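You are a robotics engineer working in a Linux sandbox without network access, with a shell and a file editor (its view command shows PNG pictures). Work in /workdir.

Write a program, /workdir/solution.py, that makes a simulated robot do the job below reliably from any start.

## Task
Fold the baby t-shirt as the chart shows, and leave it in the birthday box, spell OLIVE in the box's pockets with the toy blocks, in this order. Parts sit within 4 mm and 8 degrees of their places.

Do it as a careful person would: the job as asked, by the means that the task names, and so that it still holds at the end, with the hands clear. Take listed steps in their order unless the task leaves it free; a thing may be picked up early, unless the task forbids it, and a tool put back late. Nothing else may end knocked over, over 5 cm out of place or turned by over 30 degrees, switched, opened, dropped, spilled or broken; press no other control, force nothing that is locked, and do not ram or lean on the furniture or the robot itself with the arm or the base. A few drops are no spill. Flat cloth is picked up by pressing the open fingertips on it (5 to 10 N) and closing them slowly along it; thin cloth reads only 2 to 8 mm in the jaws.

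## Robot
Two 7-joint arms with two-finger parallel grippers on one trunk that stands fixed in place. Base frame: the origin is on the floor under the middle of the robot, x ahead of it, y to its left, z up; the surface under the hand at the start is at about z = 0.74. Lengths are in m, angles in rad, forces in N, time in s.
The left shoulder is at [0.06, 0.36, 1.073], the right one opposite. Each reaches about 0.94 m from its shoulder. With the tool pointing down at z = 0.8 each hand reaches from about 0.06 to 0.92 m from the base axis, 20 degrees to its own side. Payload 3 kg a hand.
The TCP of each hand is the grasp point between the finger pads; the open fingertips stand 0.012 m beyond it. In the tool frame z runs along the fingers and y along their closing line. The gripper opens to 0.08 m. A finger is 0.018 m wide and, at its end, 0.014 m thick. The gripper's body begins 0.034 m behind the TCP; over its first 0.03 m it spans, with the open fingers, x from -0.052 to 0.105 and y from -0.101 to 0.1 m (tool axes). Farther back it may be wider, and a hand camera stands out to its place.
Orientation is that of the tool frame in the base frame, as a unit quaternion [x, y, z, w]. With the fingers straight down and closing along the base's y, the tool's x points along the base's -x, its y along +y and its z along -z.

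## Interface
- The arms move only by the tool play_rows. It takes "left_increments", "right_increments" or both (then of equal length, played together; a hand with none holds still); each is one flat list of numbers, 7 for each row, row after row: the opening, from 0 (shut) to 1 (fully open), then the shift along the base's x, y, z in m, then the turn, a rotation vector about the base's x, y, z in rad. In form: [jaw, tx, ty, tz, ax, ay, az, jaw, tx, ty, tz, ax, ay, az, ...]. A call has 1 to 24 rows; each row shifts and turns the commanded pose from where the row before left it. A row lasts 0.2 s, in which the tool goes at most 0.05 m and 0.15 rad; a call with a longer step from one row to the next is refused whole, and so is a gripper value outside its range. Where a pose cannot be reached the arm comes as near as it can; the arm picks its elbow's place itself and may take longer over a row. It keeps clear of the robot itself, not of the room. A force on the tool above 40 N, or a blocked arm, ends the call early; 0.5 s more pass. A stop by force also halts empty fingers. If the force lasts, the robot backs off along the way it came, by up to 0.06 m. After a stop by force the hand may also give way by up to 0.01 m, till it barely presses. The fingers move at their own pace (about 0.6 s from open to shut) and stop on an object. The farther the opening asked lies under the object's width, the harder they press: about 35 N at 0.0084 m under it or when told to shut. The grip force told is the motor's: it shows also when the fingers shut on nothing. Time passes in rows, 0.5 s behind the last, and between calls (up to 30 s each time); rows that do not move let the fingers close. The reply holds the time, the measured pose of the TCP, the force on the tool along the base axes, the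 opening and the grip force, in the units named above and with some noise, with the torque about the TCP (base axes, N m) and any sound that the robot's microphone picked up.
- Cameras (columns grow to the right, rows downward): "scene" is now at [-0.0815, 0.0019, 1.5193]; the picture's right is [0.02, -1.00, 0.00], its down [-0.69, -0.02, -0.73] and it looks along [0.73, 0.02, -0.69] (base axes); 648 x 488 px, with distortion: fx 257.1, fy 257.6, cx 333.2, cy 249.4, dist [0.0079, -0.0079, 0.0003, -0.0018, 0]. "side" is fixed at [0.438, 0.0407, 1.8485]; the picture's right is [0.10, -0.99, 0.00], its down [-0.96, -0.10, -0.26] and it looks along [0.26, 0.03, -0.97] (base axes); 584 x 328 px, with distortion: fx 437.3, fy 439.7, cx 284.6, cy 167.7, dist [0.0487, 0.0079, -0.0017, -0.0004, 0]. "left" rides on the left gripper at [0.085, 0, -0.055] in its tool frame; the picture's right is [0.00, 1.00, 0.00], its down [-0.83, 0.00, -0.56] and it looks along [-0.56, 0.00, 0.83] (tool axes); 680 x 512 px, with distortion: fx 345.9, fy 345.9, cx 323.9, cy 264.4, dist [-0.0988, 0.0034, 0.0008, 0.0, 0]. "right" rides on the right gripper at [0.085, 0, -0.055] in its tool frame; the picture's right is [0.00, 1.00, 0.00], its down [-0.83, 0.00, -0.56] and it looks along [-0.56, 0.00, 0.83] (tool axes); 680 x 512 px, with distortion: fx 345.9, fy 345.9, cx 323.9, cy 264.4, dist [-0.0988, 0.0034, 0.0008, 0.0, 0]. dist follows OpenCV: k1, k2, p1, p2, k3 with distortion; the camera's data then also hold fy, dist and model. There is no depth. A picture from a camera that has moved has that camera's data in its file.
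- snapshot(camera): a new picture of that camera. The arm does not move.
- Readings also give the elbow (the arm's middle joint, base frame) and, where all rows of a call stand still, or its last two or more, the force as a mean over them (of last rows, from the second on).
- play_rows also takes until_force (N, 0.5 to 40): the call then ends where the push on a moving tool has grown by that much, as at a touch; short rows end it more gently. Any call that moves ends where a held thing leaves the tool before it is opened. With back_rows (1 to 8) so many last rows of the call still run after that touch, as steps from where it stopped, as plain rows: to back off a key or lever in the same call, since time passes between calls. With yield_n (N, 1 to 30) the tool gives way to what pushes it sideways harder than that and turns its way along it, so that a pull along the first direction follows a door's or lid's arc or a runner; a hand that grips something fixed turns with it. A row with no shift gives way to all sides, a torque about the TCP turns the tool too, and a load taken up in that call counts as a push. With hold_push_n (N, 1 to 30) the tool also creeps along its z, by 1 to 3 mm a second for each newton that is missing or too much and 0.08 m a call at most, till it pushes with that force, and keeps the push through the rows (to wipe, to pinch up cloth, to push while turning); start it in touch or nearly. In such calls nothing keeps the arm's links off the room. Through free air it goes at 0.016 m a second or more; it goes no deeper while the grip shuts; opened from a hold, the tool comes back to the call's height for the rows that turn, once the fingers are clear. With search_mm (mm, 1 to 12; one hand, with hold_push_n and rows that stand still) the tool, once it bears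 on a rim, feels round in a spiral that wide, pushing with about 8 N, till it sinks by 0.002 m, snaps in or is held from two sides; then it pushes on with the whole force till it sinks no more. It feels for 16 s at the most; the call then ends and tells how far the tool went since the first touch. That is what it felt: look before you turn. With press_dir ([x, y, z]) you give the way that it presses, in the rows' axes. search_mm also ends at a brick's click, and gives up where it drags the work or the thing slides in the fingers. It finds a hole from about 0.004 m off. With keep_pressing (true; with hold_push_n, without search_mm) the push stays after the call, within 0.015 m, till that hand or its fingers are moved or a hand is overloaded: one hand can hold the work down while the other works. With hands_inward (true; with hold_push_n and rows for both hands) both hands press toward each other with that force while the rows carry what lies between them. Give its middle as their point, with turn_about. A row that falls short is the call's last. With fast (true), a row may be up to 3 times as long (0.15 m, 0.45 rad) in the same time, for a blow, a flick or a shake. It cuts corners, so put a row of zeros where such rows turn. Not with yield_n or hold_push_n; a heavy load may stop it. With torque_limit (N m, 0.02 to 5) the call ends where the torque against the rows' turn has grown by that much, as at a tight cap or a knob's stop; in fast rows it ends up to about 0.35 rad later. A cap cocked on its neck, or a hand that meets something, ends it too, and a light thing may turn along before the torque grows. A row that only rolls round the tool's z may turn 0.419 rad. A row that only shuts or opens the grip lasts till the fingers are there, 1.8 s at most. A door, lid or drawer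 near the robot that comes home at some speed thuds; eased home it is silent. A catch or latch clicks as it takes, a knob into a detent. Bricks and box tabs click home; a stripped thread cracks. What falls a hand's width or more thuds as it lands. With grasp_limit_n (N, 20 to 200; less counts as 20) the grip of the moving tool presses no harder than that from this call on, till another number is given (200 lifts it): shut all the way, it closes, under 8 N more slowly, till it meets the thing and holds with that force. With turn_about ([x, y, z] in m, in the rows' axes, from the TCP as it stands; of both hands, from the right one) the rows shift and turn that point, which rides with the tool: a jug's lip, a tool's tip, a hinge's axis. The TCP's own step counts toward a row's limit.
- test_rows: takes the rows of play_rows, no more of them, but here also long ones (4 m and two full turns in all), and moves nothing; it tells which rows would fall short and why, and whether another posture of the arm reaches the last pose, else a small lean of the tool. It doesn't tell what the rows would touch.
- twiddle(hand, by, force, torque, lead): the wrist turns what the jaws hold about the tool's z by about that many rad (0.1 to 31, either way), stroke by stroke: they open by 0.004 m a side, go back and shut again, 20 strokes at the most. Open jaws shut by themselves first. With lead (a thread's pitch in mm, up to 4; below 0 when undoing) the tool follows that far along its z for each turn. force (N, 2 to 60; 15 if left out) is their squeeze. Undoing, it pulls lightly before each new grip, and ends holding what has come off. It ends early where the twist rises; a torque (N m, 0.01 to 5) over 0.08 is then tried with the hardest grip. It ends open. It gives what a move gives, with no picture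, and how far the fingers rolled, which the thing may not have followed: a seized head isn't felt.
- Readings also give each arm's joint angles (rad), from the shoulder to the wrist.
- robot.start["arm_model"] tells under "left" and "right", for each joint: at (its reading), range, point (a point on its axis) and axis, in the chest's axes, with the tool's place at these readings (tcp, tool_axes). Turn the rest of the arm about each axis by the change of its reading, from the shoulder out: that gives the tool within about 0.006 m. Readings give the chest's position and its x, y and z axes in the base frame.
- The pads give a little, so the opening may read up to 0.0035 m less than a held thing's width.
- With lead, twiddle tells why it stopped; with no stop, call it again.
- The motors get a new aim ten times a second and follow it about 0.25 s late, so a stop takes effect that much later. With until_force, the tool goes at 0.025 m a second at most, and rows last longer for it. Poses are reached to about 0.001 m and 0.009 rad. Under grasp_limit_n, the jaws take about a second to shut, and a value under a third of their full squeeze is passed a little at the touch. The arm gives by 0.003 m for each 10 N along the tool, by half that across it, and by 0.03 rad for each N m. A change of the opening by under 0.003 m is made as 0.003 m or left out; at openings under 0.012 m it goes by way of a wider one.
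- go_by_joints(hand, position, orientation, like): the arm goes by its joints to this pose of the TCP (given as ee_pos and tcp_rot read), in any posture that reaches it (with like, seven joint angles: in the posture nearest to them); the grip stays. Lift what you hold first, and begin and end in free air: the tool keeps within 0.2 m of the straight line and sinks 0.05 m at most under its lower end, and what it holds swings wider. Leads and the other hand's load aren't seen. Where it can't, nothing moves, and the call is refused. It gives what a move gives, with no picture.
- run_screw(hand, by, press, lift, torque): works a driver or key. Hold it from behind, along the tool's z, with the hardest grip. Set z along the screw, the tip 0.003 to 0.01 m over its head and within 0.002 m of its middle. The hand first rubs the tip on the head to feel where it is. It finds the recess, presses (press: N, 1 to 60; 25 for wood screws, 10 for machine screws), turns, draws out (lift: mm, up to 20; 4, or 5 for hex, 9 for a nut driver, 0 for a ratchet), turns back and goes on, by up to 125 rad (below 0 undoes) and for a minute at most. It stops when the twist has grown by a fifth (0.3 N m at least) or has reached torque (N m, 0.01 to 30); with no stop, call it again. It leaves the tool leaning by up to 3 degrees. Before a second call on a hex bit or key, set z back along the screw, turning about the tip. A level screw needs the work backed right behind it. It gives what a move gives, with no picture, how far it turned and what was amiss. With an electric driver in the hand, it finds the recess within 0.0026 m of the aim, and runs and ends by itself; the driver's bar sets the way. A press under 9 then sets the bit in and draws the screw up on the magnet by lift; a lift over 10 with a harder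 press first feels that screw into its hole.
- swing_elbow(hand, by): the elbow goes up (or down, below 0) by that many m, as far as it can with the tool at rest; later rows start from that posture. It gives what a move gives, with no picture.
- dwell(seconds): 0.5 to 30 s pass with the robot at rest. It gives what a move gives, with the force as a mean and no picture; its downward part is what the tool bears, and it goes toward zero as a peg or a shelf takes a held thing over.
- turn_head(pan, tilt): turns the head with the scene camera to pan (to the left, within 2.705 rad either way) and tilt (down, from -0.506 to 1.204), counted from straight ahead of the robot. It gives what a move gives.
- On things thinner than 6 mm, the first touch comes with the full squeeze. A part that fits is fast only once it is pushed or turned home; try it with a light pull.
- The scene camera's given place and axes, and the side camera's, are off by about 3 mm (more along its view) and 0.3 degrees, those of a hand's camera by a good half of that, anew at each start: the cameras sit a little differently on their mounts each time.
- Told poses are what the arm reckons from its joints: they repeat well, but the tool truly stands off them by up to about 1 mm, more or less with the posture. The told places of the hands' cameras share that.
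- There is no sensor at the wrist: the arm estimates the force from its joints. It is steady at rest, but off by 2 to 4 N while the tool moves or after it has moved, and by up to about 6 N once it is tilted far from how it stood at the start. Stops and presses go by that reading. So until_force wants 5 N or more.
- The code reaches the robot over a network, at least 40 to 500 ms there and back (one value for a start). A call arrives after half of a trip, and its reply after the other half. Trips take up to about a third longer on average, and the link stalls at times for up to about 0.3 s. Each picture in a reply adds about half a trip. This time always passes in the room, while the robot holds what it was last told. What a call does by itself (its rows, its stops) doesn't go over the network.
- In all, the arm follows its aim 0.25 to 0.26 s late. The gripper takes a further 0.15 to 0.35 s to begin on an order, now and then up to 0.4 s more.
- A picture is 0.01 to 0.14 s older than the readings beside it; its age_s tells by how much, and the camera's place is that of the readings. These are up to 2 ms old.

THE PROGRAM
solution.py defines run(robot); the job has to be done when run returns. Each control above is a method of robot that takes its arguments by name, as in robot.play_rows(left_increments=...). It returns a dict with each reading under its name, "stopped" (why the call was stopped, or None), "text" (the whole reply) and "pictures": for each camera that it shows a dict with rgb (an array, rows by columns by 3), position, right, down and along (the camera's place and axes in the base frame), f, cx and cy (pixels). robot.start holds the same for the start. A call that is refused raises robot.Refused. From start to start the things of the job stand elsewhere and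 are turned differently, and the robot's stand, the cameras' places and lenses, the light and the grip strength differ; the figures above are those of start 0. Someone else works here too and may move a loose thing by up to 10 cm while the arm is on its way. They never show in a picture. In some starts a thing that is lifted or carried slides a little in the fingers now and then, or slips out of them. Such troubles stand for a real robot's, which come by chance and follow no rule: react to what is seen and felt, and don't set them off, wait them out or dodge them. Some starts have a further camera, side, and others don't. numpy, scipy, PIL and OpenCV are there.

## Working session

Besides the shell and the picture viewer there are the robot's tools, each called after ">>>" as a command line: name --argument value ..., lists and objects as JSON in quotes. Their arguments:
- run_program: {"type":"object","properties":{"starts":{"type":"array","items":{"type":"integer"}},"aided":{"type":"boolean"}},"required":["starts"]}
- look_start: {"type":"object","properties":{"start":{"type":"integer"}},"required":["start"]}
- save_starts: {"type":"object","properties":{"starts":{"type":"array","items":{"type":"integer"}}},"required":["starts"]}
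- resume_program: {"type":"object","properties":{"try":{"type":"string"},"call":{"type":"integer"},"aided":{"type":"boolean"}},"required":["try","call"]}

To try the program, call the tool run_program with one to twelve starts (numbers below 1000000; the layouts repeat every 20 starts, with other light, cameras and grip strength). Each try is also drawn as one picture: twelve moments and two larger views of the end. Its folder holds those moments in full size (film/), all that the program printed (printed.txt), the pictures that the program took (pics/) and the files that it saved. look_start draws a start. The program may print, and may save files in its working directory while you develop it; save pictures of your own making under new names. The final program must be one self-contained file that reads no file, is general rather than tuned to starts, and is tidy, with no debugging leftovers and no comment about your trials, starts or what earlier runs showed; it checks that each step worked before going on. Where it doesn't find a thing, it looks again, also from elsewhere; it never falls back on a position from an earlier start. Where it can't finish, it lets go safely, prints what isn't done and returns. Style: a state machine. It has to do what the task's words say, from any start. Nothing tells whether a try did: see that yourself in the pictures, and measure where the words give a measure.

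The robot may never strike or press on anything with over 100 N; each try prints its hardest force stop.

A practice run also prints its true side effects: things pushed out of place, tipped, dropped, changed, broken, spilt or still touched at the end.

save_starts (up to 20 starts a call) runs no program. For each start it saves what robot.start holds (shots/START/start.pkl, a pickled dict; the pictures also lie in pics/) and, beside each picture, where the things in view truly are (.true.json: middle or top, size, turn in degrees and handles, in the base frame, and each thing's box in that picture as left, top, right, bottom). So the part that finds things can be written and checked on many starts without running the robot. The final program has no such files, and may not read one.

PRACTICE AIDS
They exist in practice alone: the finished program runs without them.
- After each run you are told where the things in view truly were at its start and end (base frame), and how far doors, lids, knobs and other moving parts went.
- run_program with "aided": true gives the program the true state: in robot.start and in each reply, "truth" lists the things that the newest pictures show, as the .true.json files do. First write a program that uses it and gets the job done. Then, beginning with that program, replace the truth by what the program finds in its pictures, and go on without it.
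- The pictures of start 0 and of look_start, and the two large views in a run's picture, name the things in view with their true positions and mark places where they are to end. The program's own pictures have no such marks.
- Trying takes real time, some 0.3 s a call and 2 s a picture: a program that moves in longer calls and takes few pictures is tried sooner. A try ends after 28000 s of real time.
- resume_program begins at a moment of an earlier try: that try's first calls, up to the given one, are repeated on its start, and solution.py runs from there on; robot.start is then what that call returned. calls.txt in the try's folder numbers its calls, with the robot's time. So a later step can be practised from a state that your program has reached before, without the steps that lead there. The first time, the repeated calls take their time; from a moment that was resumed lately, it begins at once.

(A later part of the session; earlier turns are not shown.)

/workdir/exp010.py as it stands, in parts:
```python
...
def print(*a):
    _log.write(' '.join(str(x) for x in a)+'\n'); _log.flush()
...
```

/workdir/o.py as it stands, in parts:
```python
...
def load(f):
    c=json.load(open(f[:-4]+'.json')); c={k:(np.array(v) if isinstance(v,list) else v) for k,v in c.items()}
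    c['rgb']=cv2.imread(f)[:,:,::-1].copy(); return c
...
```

View /workdir/v/a.png

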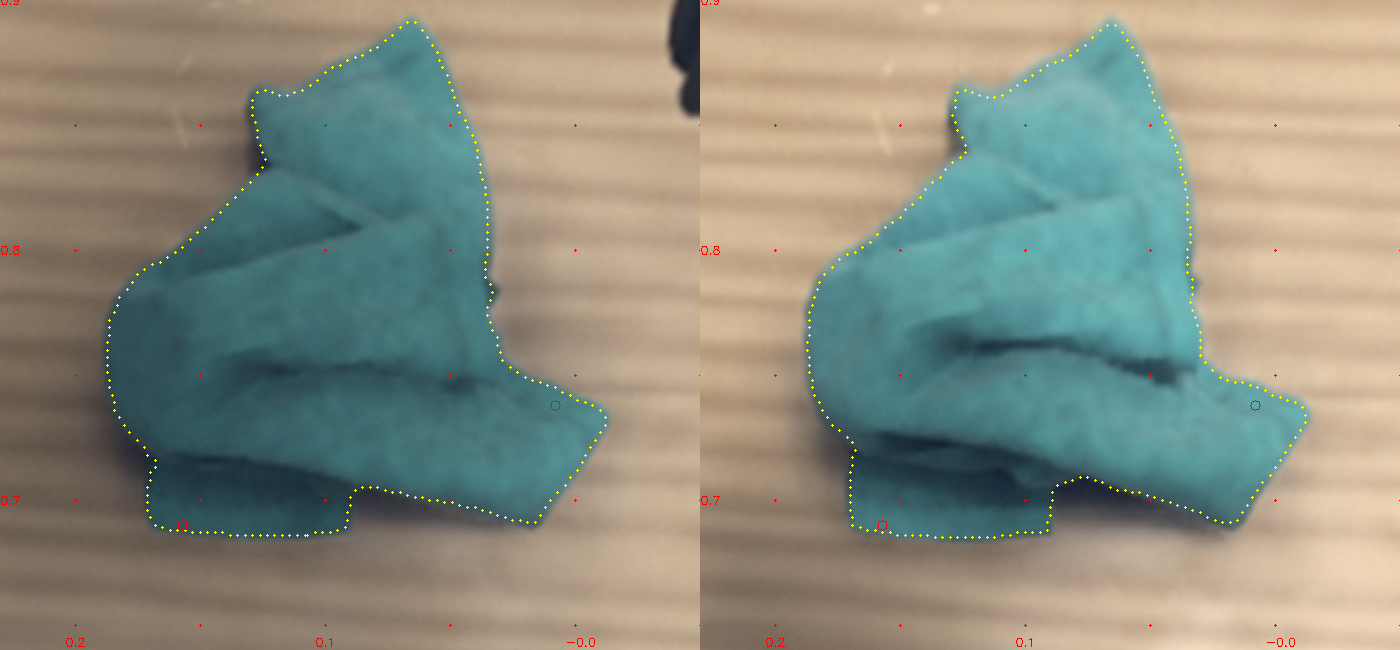

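```bash
cd /workdir && python3 - <<'E'
import json,glob
for k in (0,1,9):
    t=json.load(open(glob.glob(f'shots/{k}/pics/*scene*.true.json')[0]))
    t=t if isinstance(t,list) else t.get('things',t)
    for x in t:
        if 'shirt' in x['name'] or 'box' in x['name']: print(k,x)
E
for k in 0 3 6 11; do echo == $k; cat runs/009_start$k/log.txt | cut -c1-260; done
```

```text
0 {'name': 'birthday box', 'top': [0.69, -0.3, 0.744], 'size': [0.252, 0.232], 'yaw': -90.0}
0 {'name': 'baby t-shirt', 'centre': [0.769, 0.098, 0.761], 'corners': [[0.731, -0.011, 0.754], [0.893, 0.062, 0.744], [0.768, 0.18, 0.767], [0.69, 0.168, 0.75]], 'top_z': 0.802, 'own_corners': [[0.739, 0.003, 0.742], [0.78, 0.033, 0.762], [0.884, 0.055, 0.743], [0.702, 0.172, 0.741]], 'lies_open': 0.27, 'neck': [0.86, 0.1, 0.748], 'box': [297, 225, 342, 256]}
0 {'name': 'birthday box', 'centre': [0.725, -0.3, 0.757], 'size': [0.26, 0.31, 0.035], 'yaw': -90.0, 'tilt': 0, 'foot_top_z': [0.74, 0.775], 'box': [375, 223, 451, 279]}
1 {'name': 'birthday box', 'top': [0.69, -0.3, 0.744], 'size': [0.252, 0.232], 'yaw': -90.0}
1 {'name': 'baby t-shirt', 'centre': [0.769, 0.097, 0.761], 'corners': [[0.731, -0.011, 0.754], [0.893, 0.061, 0.744], [0.769, 0.18, 0.767], [0.69, 0.167, 0.75]], 'top_z': 0.802, 'own_corners': [[0.739, 0.002, 0.742], [0.781, 0.033, 0.762], [0.884, 0.055, 0.743], [0.702, 0.171, 0.741]], 'lies_open': 0.27, 'neck': [0.86, 0.099, 0.748], 'box': [293, 271, 351, 312]}
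1 {'name': 'birthday box', 'centre': [0.725, -0.3, 0.757], 'size': [0.26, 0.31, 0.035], 'yaw': -90.0, 'tilt': 0, 'foot_top_z': [0.74, 0.775], 'box': [393, 270, 495, 348]}
9 {'name': 'birthday box', 'top': [0.69, -0.5, 0.744], 'size': [0.252, 0.232], 'yaw': -90.0}
9 {'name': 'baby t-shirt', 'centre': [0.769, -0.103, 0.761], 'corners': [[0.731, -0.211, 0.754], [0.893, -0.139, 0.744], [0.768, -0.02, 0.767], [0.69, -0.033, 0.75]], 'top_z': 0.802, 'own_corners': [[0.739, -0.198, 0.742], [0.78, -0.167, 0.762], [0.884, -0.145, 0.743], [0.702, -0.029, 0.741]], 'lies_open': 0.27, 'neck': [0.86, -0.101, 0.748], 'box': [295, 226, 343, 262]}
== 0
exp 0 {'s6': 'a', 's7': 'u'}
[shut] t=11.1 r [0.738, 0.0084, 0.7555] w 0.0055 Fz 5.9 g 5.6 tilt 10 | l [0.6908, 0.1574, 0.7562] w 0.0018 Fz 4.6 g 35.0 tilt 10
[firm] t=13.7 r [0.7379, 0.0081, 0.7563] w 0.0038 Fz 2.6 g 34.7 tilt 10 | l [0.6908, 0.1574, 0.7562] w 0.0018 Fz 4.9 g 35.2 tilt 10
[up] t=17.8 l [0.4499, 0.1839, 1.0986] w 0.0017 Fz -0.8 g 34.9 tilt 0 | r [0.4494, -0.0945, 1.0292] w 0.0038 Fz 0.8 g 35.1 tilt 0
[laid] t=22.4 l [0.839, 0.1897, 0.7621] w 0.0018 Fz 0.3 g 34.4 tilt 3 | r [0.7793, -0.0897, 0.7631] w 0.0038 Fz 2.1 g 34.7 tilt 0
   shirt  {'centre': [0.678, 0.052, 0.743], 'top_z': 0.767, 'own_corners': [[0.773, -0.091, 0.743], [0.608, -0.144, 0.742], [0.503, 0.092, 0.69], [0.854, 0.154, 0.751]], 'lies_open': 0.85, 'neck': [0.646, 0.203, 0.742]}
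side {'left': array([0.8523, 0.1478]), 'right': array([ 0.7853, -0.082 ])} nk [0.6415 0.21  ] u [-0.2493  0.9684]
[shut] t=36.4 l [0.8519, 0.1467, 0.7579] w 0.0022 Fz 4.0 g 35.2 tilt 11 | r [0.7848, -0.083, 0.7577] w 0.0025 Fz 3.8 g 34.9 tilt 0
[folded] t=41.1 l [0.6338, 0.0921, 0.7649] w 0.002 Fz 1.0 g 35.0 tilt 0 | r [0.8036, -0.077, 0.7656] w 0.0025 Fz 1.4 g 35.3 tilt 3
   shirt  {'centre': [0.671, 0.047, 0.745], 'top_z': 0.772, 'own_corners': [[0.8, -0.089, 0.742], [0.64, -0.146, 0.742], [0.5, 0.079, 0.699], [0.632, 0.099, 0.758]], 'lies_open': 0.71, 'neck': [0.647, 0.202, 0.742]}
[pressed] t=56.1 l [0.7146, 0.1508, 0.7603] w 0.0082 Fz 1.6 g 0.1 tilt 0 | r [0.7815, -0.0266, 0.7614] w 0.0079 Fz 2.8 g 0.0 tilt 2
[pushed] t=57.5 l [0.7646, 0.151, 0.7582] w 0.0082 Fz 2.4 g 0.0 tilt 0 | r [0.83, -0.0267, 0.7633] w 0.0079 Fz 1.9 g 0.0 tilt 18
   shirt  {'centre': [0.718, 0.045, 0.745], 'top_z': 0.765, 'own_corners': [[0.856, -0.089, 0.742], [0.69, -0.148, 0.742], [0.513, 0.072, 0.746], [0.681, 0.096, 0.757]], 'lies_open': 0.75, 'neck': [0.69, 0.199, 0.742]}
far edge from collar 0.06794256382157902
side {'left': array([0.5393, 0.0464]), 'right': array([ 0.6874, -0.127 ])} nk [0.683 0.206] u [-0.3733  0.9277]
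[shut] t=71.3 l [0.5393, 0.0462, 0.755] w 0.0016 Fz 4.5 g 35.1 tilt 0 | r [0.6878, -0.1261, 0.7549] w 0.0022 Fz 4.4 g 35.2 tilt 0
[folded] t=75.3 l [0.7391, 0.1278, 0.7652] w 0.0016 Fz 1.3 g 34.8 tilt 0 | r [0.7524, -0.1005, 0.7648] w 0.0022 Fz 1.8 g 35.2 tilt 0
   shirt  {'centre': [0.735, 0.05, 0.748], 'top_z': 0.779, 'own_corners': [[0.852, -0.089, 0.742], [0.76, -0.119, 0.754], [0.723, 0.119, 0.759], [0.674, 0.089, 0.753]], 'lies_open': 0.51, 'neck': [0.681, 0.195, 0.742]}
strip len 0.329 widths [0.142, 0.147, 0.15, 0.149, 0.151, 0.154] collar off 0.004 u [-0.3804  0.9248]
SHORT {'left': (array([ 0.7869, -0.0813,  0.759 ]), array([ 0.7878, -0.0822,  0.7683]))} []
[shut] t=91.3 l [0.7854, -0.0806, 0.7618] w 0.004 Fz 3.3 g 35.1 tilt 22
[folded] t=94.3 l [0.6879, 0.1611, 0.7723] w 0.004 Fz 2.6 g 34.9 tilt 0
[opened] t=96.7 l [0.6879, 0.1618, 0.7693] w 0.0797 Fz 2.0 g 0.0 tilt 0
   shirt  {'centre': [0.703, 0.123, 0.754], 'top_z': 0.792, 'own_corners': [[0.723, 0.103, 0.777], [0.671, 0.145, 0.781], [0.712, 0.13, 0.758], [0.668, 0.087, 0.751]], 'lies_open': 0.24, 'neck': [0.67, 0.19, 0.742]}
strip len 0.186 widths [0.088, 0.143, 0.164, 0.186, 0.153, 0.082] collar off -0.021 u [-0.7827  0.6224]
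[pressed] t=111.0 r [0.7474, 0.0924, 0.766] w 0.0721 Fz 2.1 g 0.0 tilt 10
[pushed] t=114.0 r [0.6823, -0.109, 0.7602] w 0.0722 Fz 7.2 g 0.5 tilt 1
   shirt  {'centre': [0.704, -0.043, 0.753], 'top_z': 0.786, 'own_corners': [[0.694, -0.072, 0.778], [0.716, -0.006, 0.781], [0.713, -0.049, 0.759], [0.658, -0.021, 0.751]], 'lies_open': 0.25, 'neck': [0.756, 0.013, 0.742]}
strip len 0.193 widths [0.122, 0.141, 0.142, 0.141, 0.117, 0.103] collar off 0.028 u [-0.42    0.9075]
[shut] t=124.3 r [0.6811, 0.0194, 0.7647] w 0.0041 Fz 5.2 g 35.6 tilt 0
[up] t=127.0 r [0.7497, -0.1331, 0.9792] w 0.0041 Fz 1.7 g 35.6 tilt 0
[laid] t=131.2 r [0.6899, -0.3838, 0.7697] w 0.0041 Fz 2.2 g 35.0 tilt 0
[opened] t=138.2 r [0.6898, -0.3834, 0.7686] w 0.0521 Fz 1.2 g 0.1 tilt 0
   shirt  {'centre': [0.672, -0.283, 0.764], 'top_z': 0.801, 'own_corners': [[0.762, -0.239, 0.751], [0.717, -0.419, 0.758], [0.68, -0.218, 0.792], [0.628, -0.262, 0.775]], 'lies_open': 0.31, 'neck': [0.624, -0.178, 0.766]}
real 2113.8089768886566
== 3
exp 3 {'s6': 'c', 's7': 'u', 'wipe': 0.045, 'zr': 0.763, 'wop': 0.5}
[shut] t=7.1 r [0.7372, 0.0078, 0.7564] w 0.0034 Fz 4.2 g 27.7 tilt 10 | l [0.6903, 0.1575, 0.7564] w 0.0019 Fz 3.3 g 28.1 tilt 10
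[up] t=11.1 l [0.4506, 0.1845, 1.097] w 0.0019 Fz -1.1 g 28.1 tilt 0 | r [0.4507, -0.0948, 1.0287] w 0.0034 Fz 0.6 g 28.4 tilt 0
[laid] t=15.7 l [0.8395, 0.1904, 0.7626] w 0.0019 Fz -1.5 g 28.2 tilt 3 | r [0.7796, -0.0899, 0.7637] w 0.0034 Fz 2.7 g 27.8 tilt 0
   shirt  {'centre': [0.681, 0.057, 0.742], 'top_z': 0.764, 'own_corners': [[0.797, -0.079, 0.76], [0.607, -0.145, 0.742], [0.504, 0.088, 0.689], [0.848, 0.195, 0.746]], 'lies_open': 0.92, 'neck': [0.64, 0.204, 0.742]}
side {'left': array([0.8313, 0.1516]), 'right': array([ 0.8093, -0.0731])} nk [0.6355 0.206 ] u [-0.263   0.9648]
[shut] t=37.8 l [0.8321, 0.1525, 0.7557] w 0.0023 Fz 2.4 g 28.1 tilt 4 | r [0.8091, -0.073, 0.757] w 0.0034 Fz 4.2 g 28.5 tilt 5
[folded] t=41.9 l [0.6403, 0.1007, 0.7631] w 0.0023 Fz -2.1 g 27.8 tilt 0 | r [0.7734, -0.0835, 0.7655] w 0.0034 Fz 0.9 g 27.9 tilt 0
   shirt  {'centre': [0.661, 0.051, 0.745], 'top_z': 0.773, 'own_corners': [[0.764, -0.091, 0.753], [0.612, -0.143, 0.742], [0.503, 0.088, 0.693], [0.645, 0.096, 0.758]], 'lies_open': 0.71, 'neck': [0.643, 0.208, 0.742]}
[pressed] t=53.6 l [0.7078, 0.1475, 0.759] w 0.0084 Fz -0.4 g 0.1 tilt 0 | r [0.7645, -0.0341, 0.7617] w 0.0072 Fz 2.2 g 0.0 tilt 0
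[pushed] t=54.9 l [0.7583, 0.1473, 0.7568] w 0.008 Fz 5.0 g 0.1 tilt 0 | r [0.815, -0.0349, 0.7618] w 0.0072 Fz 1.0 g 0.2 tilt 11
   shirt  {'centre': [0.703, 0.055, 0.745], 'top_z': 0.773, 'own_corners': [[0.813, -0.095, 0.757], [0.635, -0.135, 0.742], [0.507, 0.11, 0.744], [0.698, 0.095, 0.757]], 'lies_open': 0.76, 'neck': [0.697, 0.211, 0.742]}
far edge from collar 0.06400413219202891
side {'left': array([0.5297, 0.0752]), 'right': array([ 0.6377, -0.123 ])} nk [0.691  0.2125] u [-0.2489  0.9685]
[shut] t=66.4 l [0.5297, 0.0747, 0.755] w 0.0019 Fz 2.8 g 28.5 tilt 0 | r [0.6382, -0.1234, 0.7558] w 0.0023 Fz 2.9 g 27.8 tilt 0
[folded] t=70.3 l [0.7257, 0.1257, 0.7656] w 0.0019 Fz 0.1 g 27.4 tilt 0 | r [0.7268, -0.1003, 0.766] w 0.0023 Fz 2.1 g 27.7 tilt 0
   shirt  {'centre': [0.716, 0.06, 0.748], 'top_z': 0.777, 'own_corners': [[0.807, -0.095, 0.757], [0.734, -0.109, 0.751], [0.732, 0.16, 0.756], [0.688, 0.095, 0.755]], 'lies_open': 0.52, 'neck': [0.684, 0.211, 0.742]}
strip len 0.344 widths [0.142, 0.145, 0.143, 0.144, 0.149, 0.147] collar off 0.006 u [-0.2546  0.967 ]
[pressed] t=83.5 l [0.6891, 0.1483, 0.7609] w 0.0718 Fz 0.0 g 0.0 tilt 0 | r [0.746, -0.0701, 0.7627] w 0.0714 Fz 0.9 g 0.0 tilt 0
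[pushed] t=88.0 l [0.7943, 0.0882, 0.7583] w 0.0714 Fz 4.5 g 0.0 tilt 0 | r [0.5847, 0.0034, 0.7573] w 0.0714 Fz 4.6 g 0.1 tilt 0
   shirt  {'centre': [0.712, 0.047, 0.747], 'top_z': 0.777, 'own_corners': [[0.581, -0.075, 0.757], [0.543, 0.007, 0.752], [0.812, 0.047, 0.751], [0.74, 0.083, 0.756]], 'lies_open': 0.53, 'neck': [0.855, 0.103, 0.742]}
strip len 0.34 widths [0.141, 0.145, 0.143, 0.147, 0.157, 0.16] collar off 0.011 u [0.9054 0.4245]
[shut] t=101.4 l [0.5393, 0.0201, 0.7581] w 0.003 Fz 3.2 g 28.1 tilt 8 | r [0.5828, -0.0731, 0.7574] w 0.0027 Fz 4.7 g 27.7 tilt 8
[folded] t=107.6 l [0.7455, 0.1168, 0.772] w 0.003 Fz -0.5 g 27.8 tilt 8 | r [0.7885, 0.0232, 0.7721] w 0.0023 Fz 2.8 g 27.7 tilt 14
   shirt  {'centre': [0.707, 0.046, 0.753], 'top_z': 0.783, 'own_corners': [[0.805, 0.033, 0.757], [0.772, 0.113, 0.747], [0.749, 0.022, 0.75], [0.674, 0.052, 0.755]], 'lies_open': 0.28, 'neck': [0.788, 0.08, 0.742]}
strip len 0.17 widths [0.16, 0.164, 0.163, 0.16, 0.158, 0.156] collar off 0.014 u [0.9055 0.4244]
[shut] t=123.9 r [0.7666, 0.0638, 0.7649] w 0.0034 Fz 3.6 g 27.9 tilt 12
[up] t=126.4 r [0.6358, 0.0035, 0.9803] w 0.0034 Fz 1.1 g 28.4 tilt 0
[laid] t=130.9 r [0.6906, -0.3588, 0.7705] w 0.0034 Fz 2.4 g 28.3 tilt 0
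[opened] t=133.2 r [0.6907, -0.3591, 0.7685] w 0.0517 Fz 1.8 g 0.1 tilt 0
   shirt  {'centre': [0.682, -0.218, 0.763], 'top_z': 0.807, 'own_corners': [[0.678, -0.29, 0.764], [0.709, -0.286, 0.752], [0.715, -0.136, 0.769], [0.659, -0.185, 0.788]], 'lies_open': 0.4, 'neck': [0.675, -0.084, 0.742]}
real 1876.615787744522
== 6
exp 6 {'s6': 'c', 's7': 'v', 'sweep': 0.762}
[shut] t=11.5 r [0.7383, 0.0086, 0.7561] w 0.0049 Fz 3.7 g 8.0 tilt 10 | l [0.6901, 0.1565, 0.7557] w 0.0016 Fz 4.0 g 43.9 tilt 10
[firm] t=14.2 r [0.7378, 0.0084, 0.7576] w 0.0036 Fz 0.8 g 44.0 tilt 10 | l [0.6901, 0.1565, 0.7556] w 0.0016 Fz 4.1 g 43.4 tilt 10
[up] t=17.9 l [0.4496, 0.1844, 1.0983] w 0.0016 Fz -0.2 g 43.3 tilt 0 | r [0.4498, -0.0951, 1.0305] w 0.0036 Fz -0.1 g 44.3 tilt 0
[laid] t=22.0 l [0.8397, 0.1908, 0.7623] w 0.0016 Fz 0.9 g 43.5 tilt 3 | r [0.7804, -0.0889, 0.7619] w 0.0036 Fz 1.1 g 44.0 tilt 0
   shirt  {'centre': [0.681, 0.066, 0.742], 'top_z': 0.759, 'own_corners': [[0.836, -0.065, 0.755], [0.61, -0.138, 0.747], [0.506, 0.094, 0.688], [0.851, 0.203, 0.744]], 'lies_open': 0.94, 'neck': [0.637, 0.213, 0.742]}
[swept] t=36.5 r [0.8711, -0.0281, 0.7634] w 0.0117 Fz 2.3 g 0.0 tilt 39
   shirt  {'centre': [0.682, 0.066, 0.742], 'top_z': 0.753, 'own_corners': [[0.854, -0.061, 0.749], [0.612, -0.14, 0.746], [0.505, 0.094, 0.688], [0.851, 0.203, 0.744]], 'lies_open': 0.95, 'neck': [0.637, 0.213, 0.742]}
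side {'left': array([0.8244, 0.1643]), 'right': array([ 0.8414, -0.0504])} nk [0.633  0.2195] u [-0.2946  0.9556]
[shut] t=51.2 l [0.8247, 0.1645, 0.7547] w 0.0018 Fz 3.8 g 44.2 tilt 1 | r [0.841, -0.0509, 0.758] w 0.0 Fz 4.4 g 31.6 tilt 19
[folded] t=54.8 l [0.6507, 0.1115, 0.7641] w 0.0018 Fz 0.7 g 43.9 tilt 0 | r [0.7588, -0.0758, 0.7642] w 0.0 Fz 1.5 g 32.1 tilt 0
   shirt  {'centre': [0.664, 0.06, 0.745], 'top_z': 0.785, 'own_corners': [[0.799, -0.083, 0.747], [0.615, -0.137, 0.746], [0.501, 0.092, 0.693], [0.663, 0.132, 0.771]], 'lies_open': 0.73, 'neck': [0.641, 0.215, 0.742]}
[pressed] t=68.5 l [0.7115, 0.1627, 0.7609] w 0.0075 Fz 2.1 g 0.0 tilt 0 | r [0.7752, -0.0175, 0.7619] w 0.0081 Fz 2.3 g 0.0 tilt 2
[pushed] t=70.0 l [0.7621, 0.1628, 0.759] w 0.0075 Fz -0.7 g 0.1 tilt 0 | r [0.8247, -0.0161, 0.762] w 0.0081 Fz 0.1 g 0.0 tilt 17
   shirt  {'centre': [0.669, 0.059, 0.744], 'top_z': 0.785, 'own_corners': [[0.823, -0.081, 0.755], [0.616, -0.138, 0.746], [0.499, 0.092, 0.696], [0.676, 0.123, 0.771]], 'lies_open': 0.77, 'neck': [0.644, 0.214, 0.742]}
far edge from collar 0.10089788001032238
side {'left': array([0.528 , 0.0597]), 'right': array([ 0.6193, -0.1198])} nk [0.6005 0.2125] u [-0.3993  0.9168]
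[shut] t=83.5 l [0.5282, 0.0592, 0.7547] w 0.0026 Fz 4.3 g 43.5 tilt 0 | r [0.6194, -0.1197, 0.7555] w 0.0021 Fz 3.6 g 44.0 tilt 0
[folded] t=86.4 l [0.6658, 0.1214, 0.7645] w 0.0026 Fz 1.7 g 44.4 tilt 0 | r [0.7349, -0.0692, 0.7648] w 0.0021 Fz -0.2 g 43.9 tilt 0
   shirt  {'centre': [0.689, 0.068, 0.747], 'top_z': 0.772, 'own_corners': [[0.816, -0.085, 0.755], [0.752, -0.078, 0.753], [0.606, 0.144, 0.757], [0.672, 0.125, 0.758]], 'lies_open': 0.51, 'neck': [0.637, 0.213, 0.742]}
strip len 0.348 widths [0.136, 0.141, 0.136, 0.138, 0.137, 0.147] collar off 0.005 u [-0.3907  0.9205]
[pressed] t=99.6 l [0.6518, 0.1575, 0.7617] w 0.0718 Fz 0.7 g 0.0 tilt 0 | r [0.74, -0.0494, 0.7618] w 0.072 Fz 1.4 g 0.1 tilt 0
[pushed] t=104.2 l [0.7934, 0.0878, 0.7583] w 0.0718 Fz 3.1 g 0.1 tilt 1 | r [0.5834, 0.003, 0.7567] w 0.072 Fz 3.0 g 0.1 tilt 0
   shirt  {'centre': [0.705, 0.051, 0.747], 'top_z': 0.772, 'own_corners': [[0.562, -0.084, 0.755], [0.556, -0.013, 0.753], [0.781, 0.136, 0.755], [0.761, 0.071, 0.758]], 'lies_open': 0.52, 'neck': [0.849, 0.106, 0.742]}
strip len 0.346 widths [0.13, 0.141, 0.138, 0.14, 0.145, 0.154] collar off 0.009 u [0.9063 0.4227]
[shut] t=118.6 l [0.5324, 0.0268, 0.7575] w 0.0026 Fz 3.2 g 44.0 tilt 8 | r [0.5765, -0.0676, 0.7577] w 0.0018 Fz 3.9 g 43.8 tilt 8
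[folded] t=125.4 l [0.7494, 0.1268, 0.7723] w 0.0026 Fz 0.9 g 44.5 tilt 8 | r [0.7944, 0.0339, 0.772] w 0.0018 Fz 0.6 g 44.5 tilt 16
   shirt  {'centre': [0.705, 0.055, 0.754], 'top_z': 0.778, 'own_corners': [[0.802, 0.025, 0.758], [0.782, 0.089, 0.742], [0.711, 0.109, 0.751], [0.693, 0.044, 0.757]], 'lies_open': 0.25, 'neck': [0.778, 0.082, 0.742]}
strip len 0.168 widths [0.149, 0.148, 0.149, 0.147, 0.145, 0.143] collar off 0.006 u [0.9193 0.3936]
[shut] t=143.1 r [0.7614, 0.0726, 0.7615] w 0.007 Fz 4.0 g 29.2 tilt 12
[up] t=145.9 r [0.6289, 0.0157, 0.9778] w 0.007 Fz -0.1 g 29.2 tilt 0
[laid] t=151.4 r [0.6914, -0.3566, 0.7725] w 0.0068 Fz 5.9 g 27.4 tilt 0
[opened] t=153.8 r [0.6903, -0.3566, 0.7715] w 0.0798 Fz 2.3 g 0.2 tilt 0
   shirt  {'centre': [0.703, -0.38, 0.768], 'top_z': 0.82, 'own_corners': [[0.741, -0.316, 0.749], [0.709, -0.333, 0.76], [0.668, -0.369, 0.772], [0.715, -0.401, 0.766]], 'lies_open': 0.16, 'neck': [0.703, -0.338, 0.767]}
real 2225.7406997680664
== 11
exp 11 {'s6': 'c', 's7': 'u', 'H': (0.738, -0.004), 'wipe': 0.045, 'zr': 0.76, 'lean': 20}
[shut] t=7.3 r [0.7389, -0.0041, 0.7555] w 0.0024 Fz 3.9 g 37.5 tilt 10 | l [0.6904, 0.1568, 0.7562] w 0.0016 Fz 3.8 g 36.9 tilt 10
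[up] t=11.6 l [0.4493, 0.1848, 1.0962] w 0.0016 Fz -1.0 g 36.9 tilt 0 | r [0.45, -0.0945, 1.0283] w 0.0024 Fz 2.2 g 36.8 tilt 0
[laid] t=16.2 l [0.8395, 0.189, 0.7625] w 0.0016 Fz -0.4 g 36.8 tilt 4 | r [0.7794, -0.0908, 0.7604] w 0.0024 Fz 3.6 g 37.2 tilt 0
   shirt  {'centre': [0.673, 0.061, 0.742], 'top_z': 0.76, 'own_corners': [[0.779, -0.087, 0.751], [0.596, -0.14, 0.745], [0.506, 0.099, 0.68], [0.849, 0.191, 0.744]], 'lies_open': 0.91, 'neck': [0.636, 0.211, 0.742]}
side {'left': array([0.8333, 0.1457]), 'right': array([ 0.7943, -0.057 ])} nk [0.634  0.2185] u [-0.2513  0.9679]
[shut] t=33.9 l [0.8338, 0.1453, 0.7561] w 0.0019 Fz 2.9 g 36.9 tilt 5 | r [0.7944, -0.0573, 0.7586] w 0.0022 Fz 3.1 g 36.7 tilt 2
[folded] t=38.7 l [0.6422, 0.0982, 0.764] w 0.0016 Fz -0.4 g 36.8 tilt 20 | r [0.7751, -0.0614, 0.7641] w 0.0022 Fz 1.5 g 36.8 tilt 20
   shirt  {'centre': [0.659, 0.055, 0.745], 'top_z': 0.784, 'own_corners': [[0.774, -0.091, 0.753], [0.603, -0.139, 0.745], [0.503, 0.101, 0.686], [0.685, 0.072, 0.768]], 'lies_open': 0.73, 'neck': [0.642, 0.214, 0.742]}
[pressed] t=53.5 l [0.7138, 0.1591, 0.7604] w 0.0076 Fz 1.1 g 0.0 tilt 0 | r [0.7668, -0.0218, 0.7618] w 0.0084 Fz 2.1 g 0.1 tilt 0
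[pushed] t=54.9 l [0.7639, 0.1596, 0.7591] w 0.0076 Fz 2.8 g 0.3 tilt 0 | r [0.8172, -0.023, 0.7628] w 0.0084 Fz 3.1 g 0.2 tilt 14
   shirt  {'centre': [0.697, 0.061, 0.745], 'top_z': 0.775, 'own_corners': [[0.816, -0.093, 0.755], [0.612, -0.124, 0.744], [0.499, 0.129, 0.738], [0.74, 0.075, 0.772]], 'lies_open': 0.8, 'neck': [0.695, 0.22, 0.742]}
far edge from collar 0.10254457642146492
side {'left': array([0.528, 0.098]), 'right': array([ 0.6187, -0.103 ])} nk [0.6515 0.227 ] u [-0.2557  0.9667]
[shut] t=69.4 l [0.5285, 0.0976, 0.7551] w 0.0016 Fz 5.2 g 36.6 tilt 0 | r [0.6188, -0.1023, 0.7551] w 0.0022 Fz 3.9 g 37.7 tilt 0
[folded] t=74.2 l [0.7234, 0.1512, 0.763] w 0.0016 Fz -0.9 g 36.3 tilt 0 | r [0.7453, -0.0697, 0.7651] w 0.0022 Fz 1.6 g 36.5 tilt 0
   shirt  {'centre': [0.718, 0.065, 0.748], 'top_z': 0.776, 'own_corners': [[0.808, -0.098, 0.755], [0.756, -0.085, 0.75], [0.704, 0.124, 0.766], [0.733, 0.073, 0.77]], 'lies_open': 0.5, 'neck': [0.685, 0.219, 0.742]}
strip len 0.346 widths [0.135, 0.147, 0.138, 0.139, 0.14, 0.13] collar off 0.002 u [-0.2434  0.9699]
[pressed] t=93.2 l [0.6943, 0.1634, 0.7593] w 0.0716 Fz -1.6 g 0.2 tilt 0 | r [0.7492, -0.0552, 0.7604] w 0.0718 Fz 1.2 g 0.0 tilt 0
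[pushed] t=97.7 l [0.7944, 0.0882, 0.7569] w 0.0716 Fz 2.1 g 0.5 tilt 0 | r [0.5836, 0.0033, 0.757] w 0.0718 Fz 4.0 g 0.0 tilt 0
   shirt  {'centre': [0.7, 0.051, 0.747], 'top_z': 0.776, 'own_corners': [[0.554, -0.065, 0.755], [0.557, -0.009, 0.75], [0.755, 0.075, 0.766], [0.71, 0.037, 0.77]], 'lies_open': 0.51, 'neck': [0.847, 0.106, 0.742]}
strip len 0.344 widths [0.137, 0.141, 0.138, 0.141, 0.143, 0.149] collar off 0.007 u [0.9176 0.3974]
[shut] t=111.7 l [0.5298, 0.0344, 0.7579] w 0.0027 Fz 3.4 g 37.0 tilt 8 | r [0.5706, -0.0615, 0.7582] w 0.0016 Fz 4.0 g 36.9 tilt 8
[folded] t=117.6 l [0.746, 0.1281, 0.7729] w 0.003 Fz -3.0 g 37.4 tilt 8 | r [0.7868, 0.0327, 0.7724] w 0.0016 Fz 0.7 g 37.4 tilt 15
   shirt  {'centre': [0.697, 0.059, 0.754], 'top_z': 0.78, 'own_corners': [[0.808, 0.035, 0.751], [0.772, 0.086, 0.744], [0.688, 0.061, 0.758], [0.654, 0.019, 0.769]], 'lies_open': 0.27, 'neck': [0.774, 0.093, 0.742]}
strip len 0.165 widths [0.161, 0.16, 0.159, 0.156, 0.153, 0.15] collar off 0.001 u [0.9238 0.3828]
[shut] t=139.3 r [0.7591, 0.0793, 0.7641] w 0.0035 Fz 4.0 g 12.6 tilt 12
[up] t=141.9 r [0.6287, 0.0252, 0.9787] w 0.0035 Fz 0.6 g 12.0 tilt 0
[laid] t=147.8 r [0.6899, -0.355, 0.7703] w 0.0035 Fz 3.4 g 12.0 tilt 0
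[opened] t=149.9 r [0.6896, -0.3552, 0.77] w 0.0524 Fz 2.6 g 0.1 tilt 0
   shirt  {'centre': [0.672, -0.215, 0.763], 'top_z': 0.807, 'own_corners': [[0.727, -0.288, 0.771], [0.706, -0.256, 0.756], [0.66, -0.157, 0.789], [0.688, -0.22, 0.784]], 'lies_open': 0.4, 'neck': [0.654, -0.085, 0.742]}
real 2137.2731816768646
```

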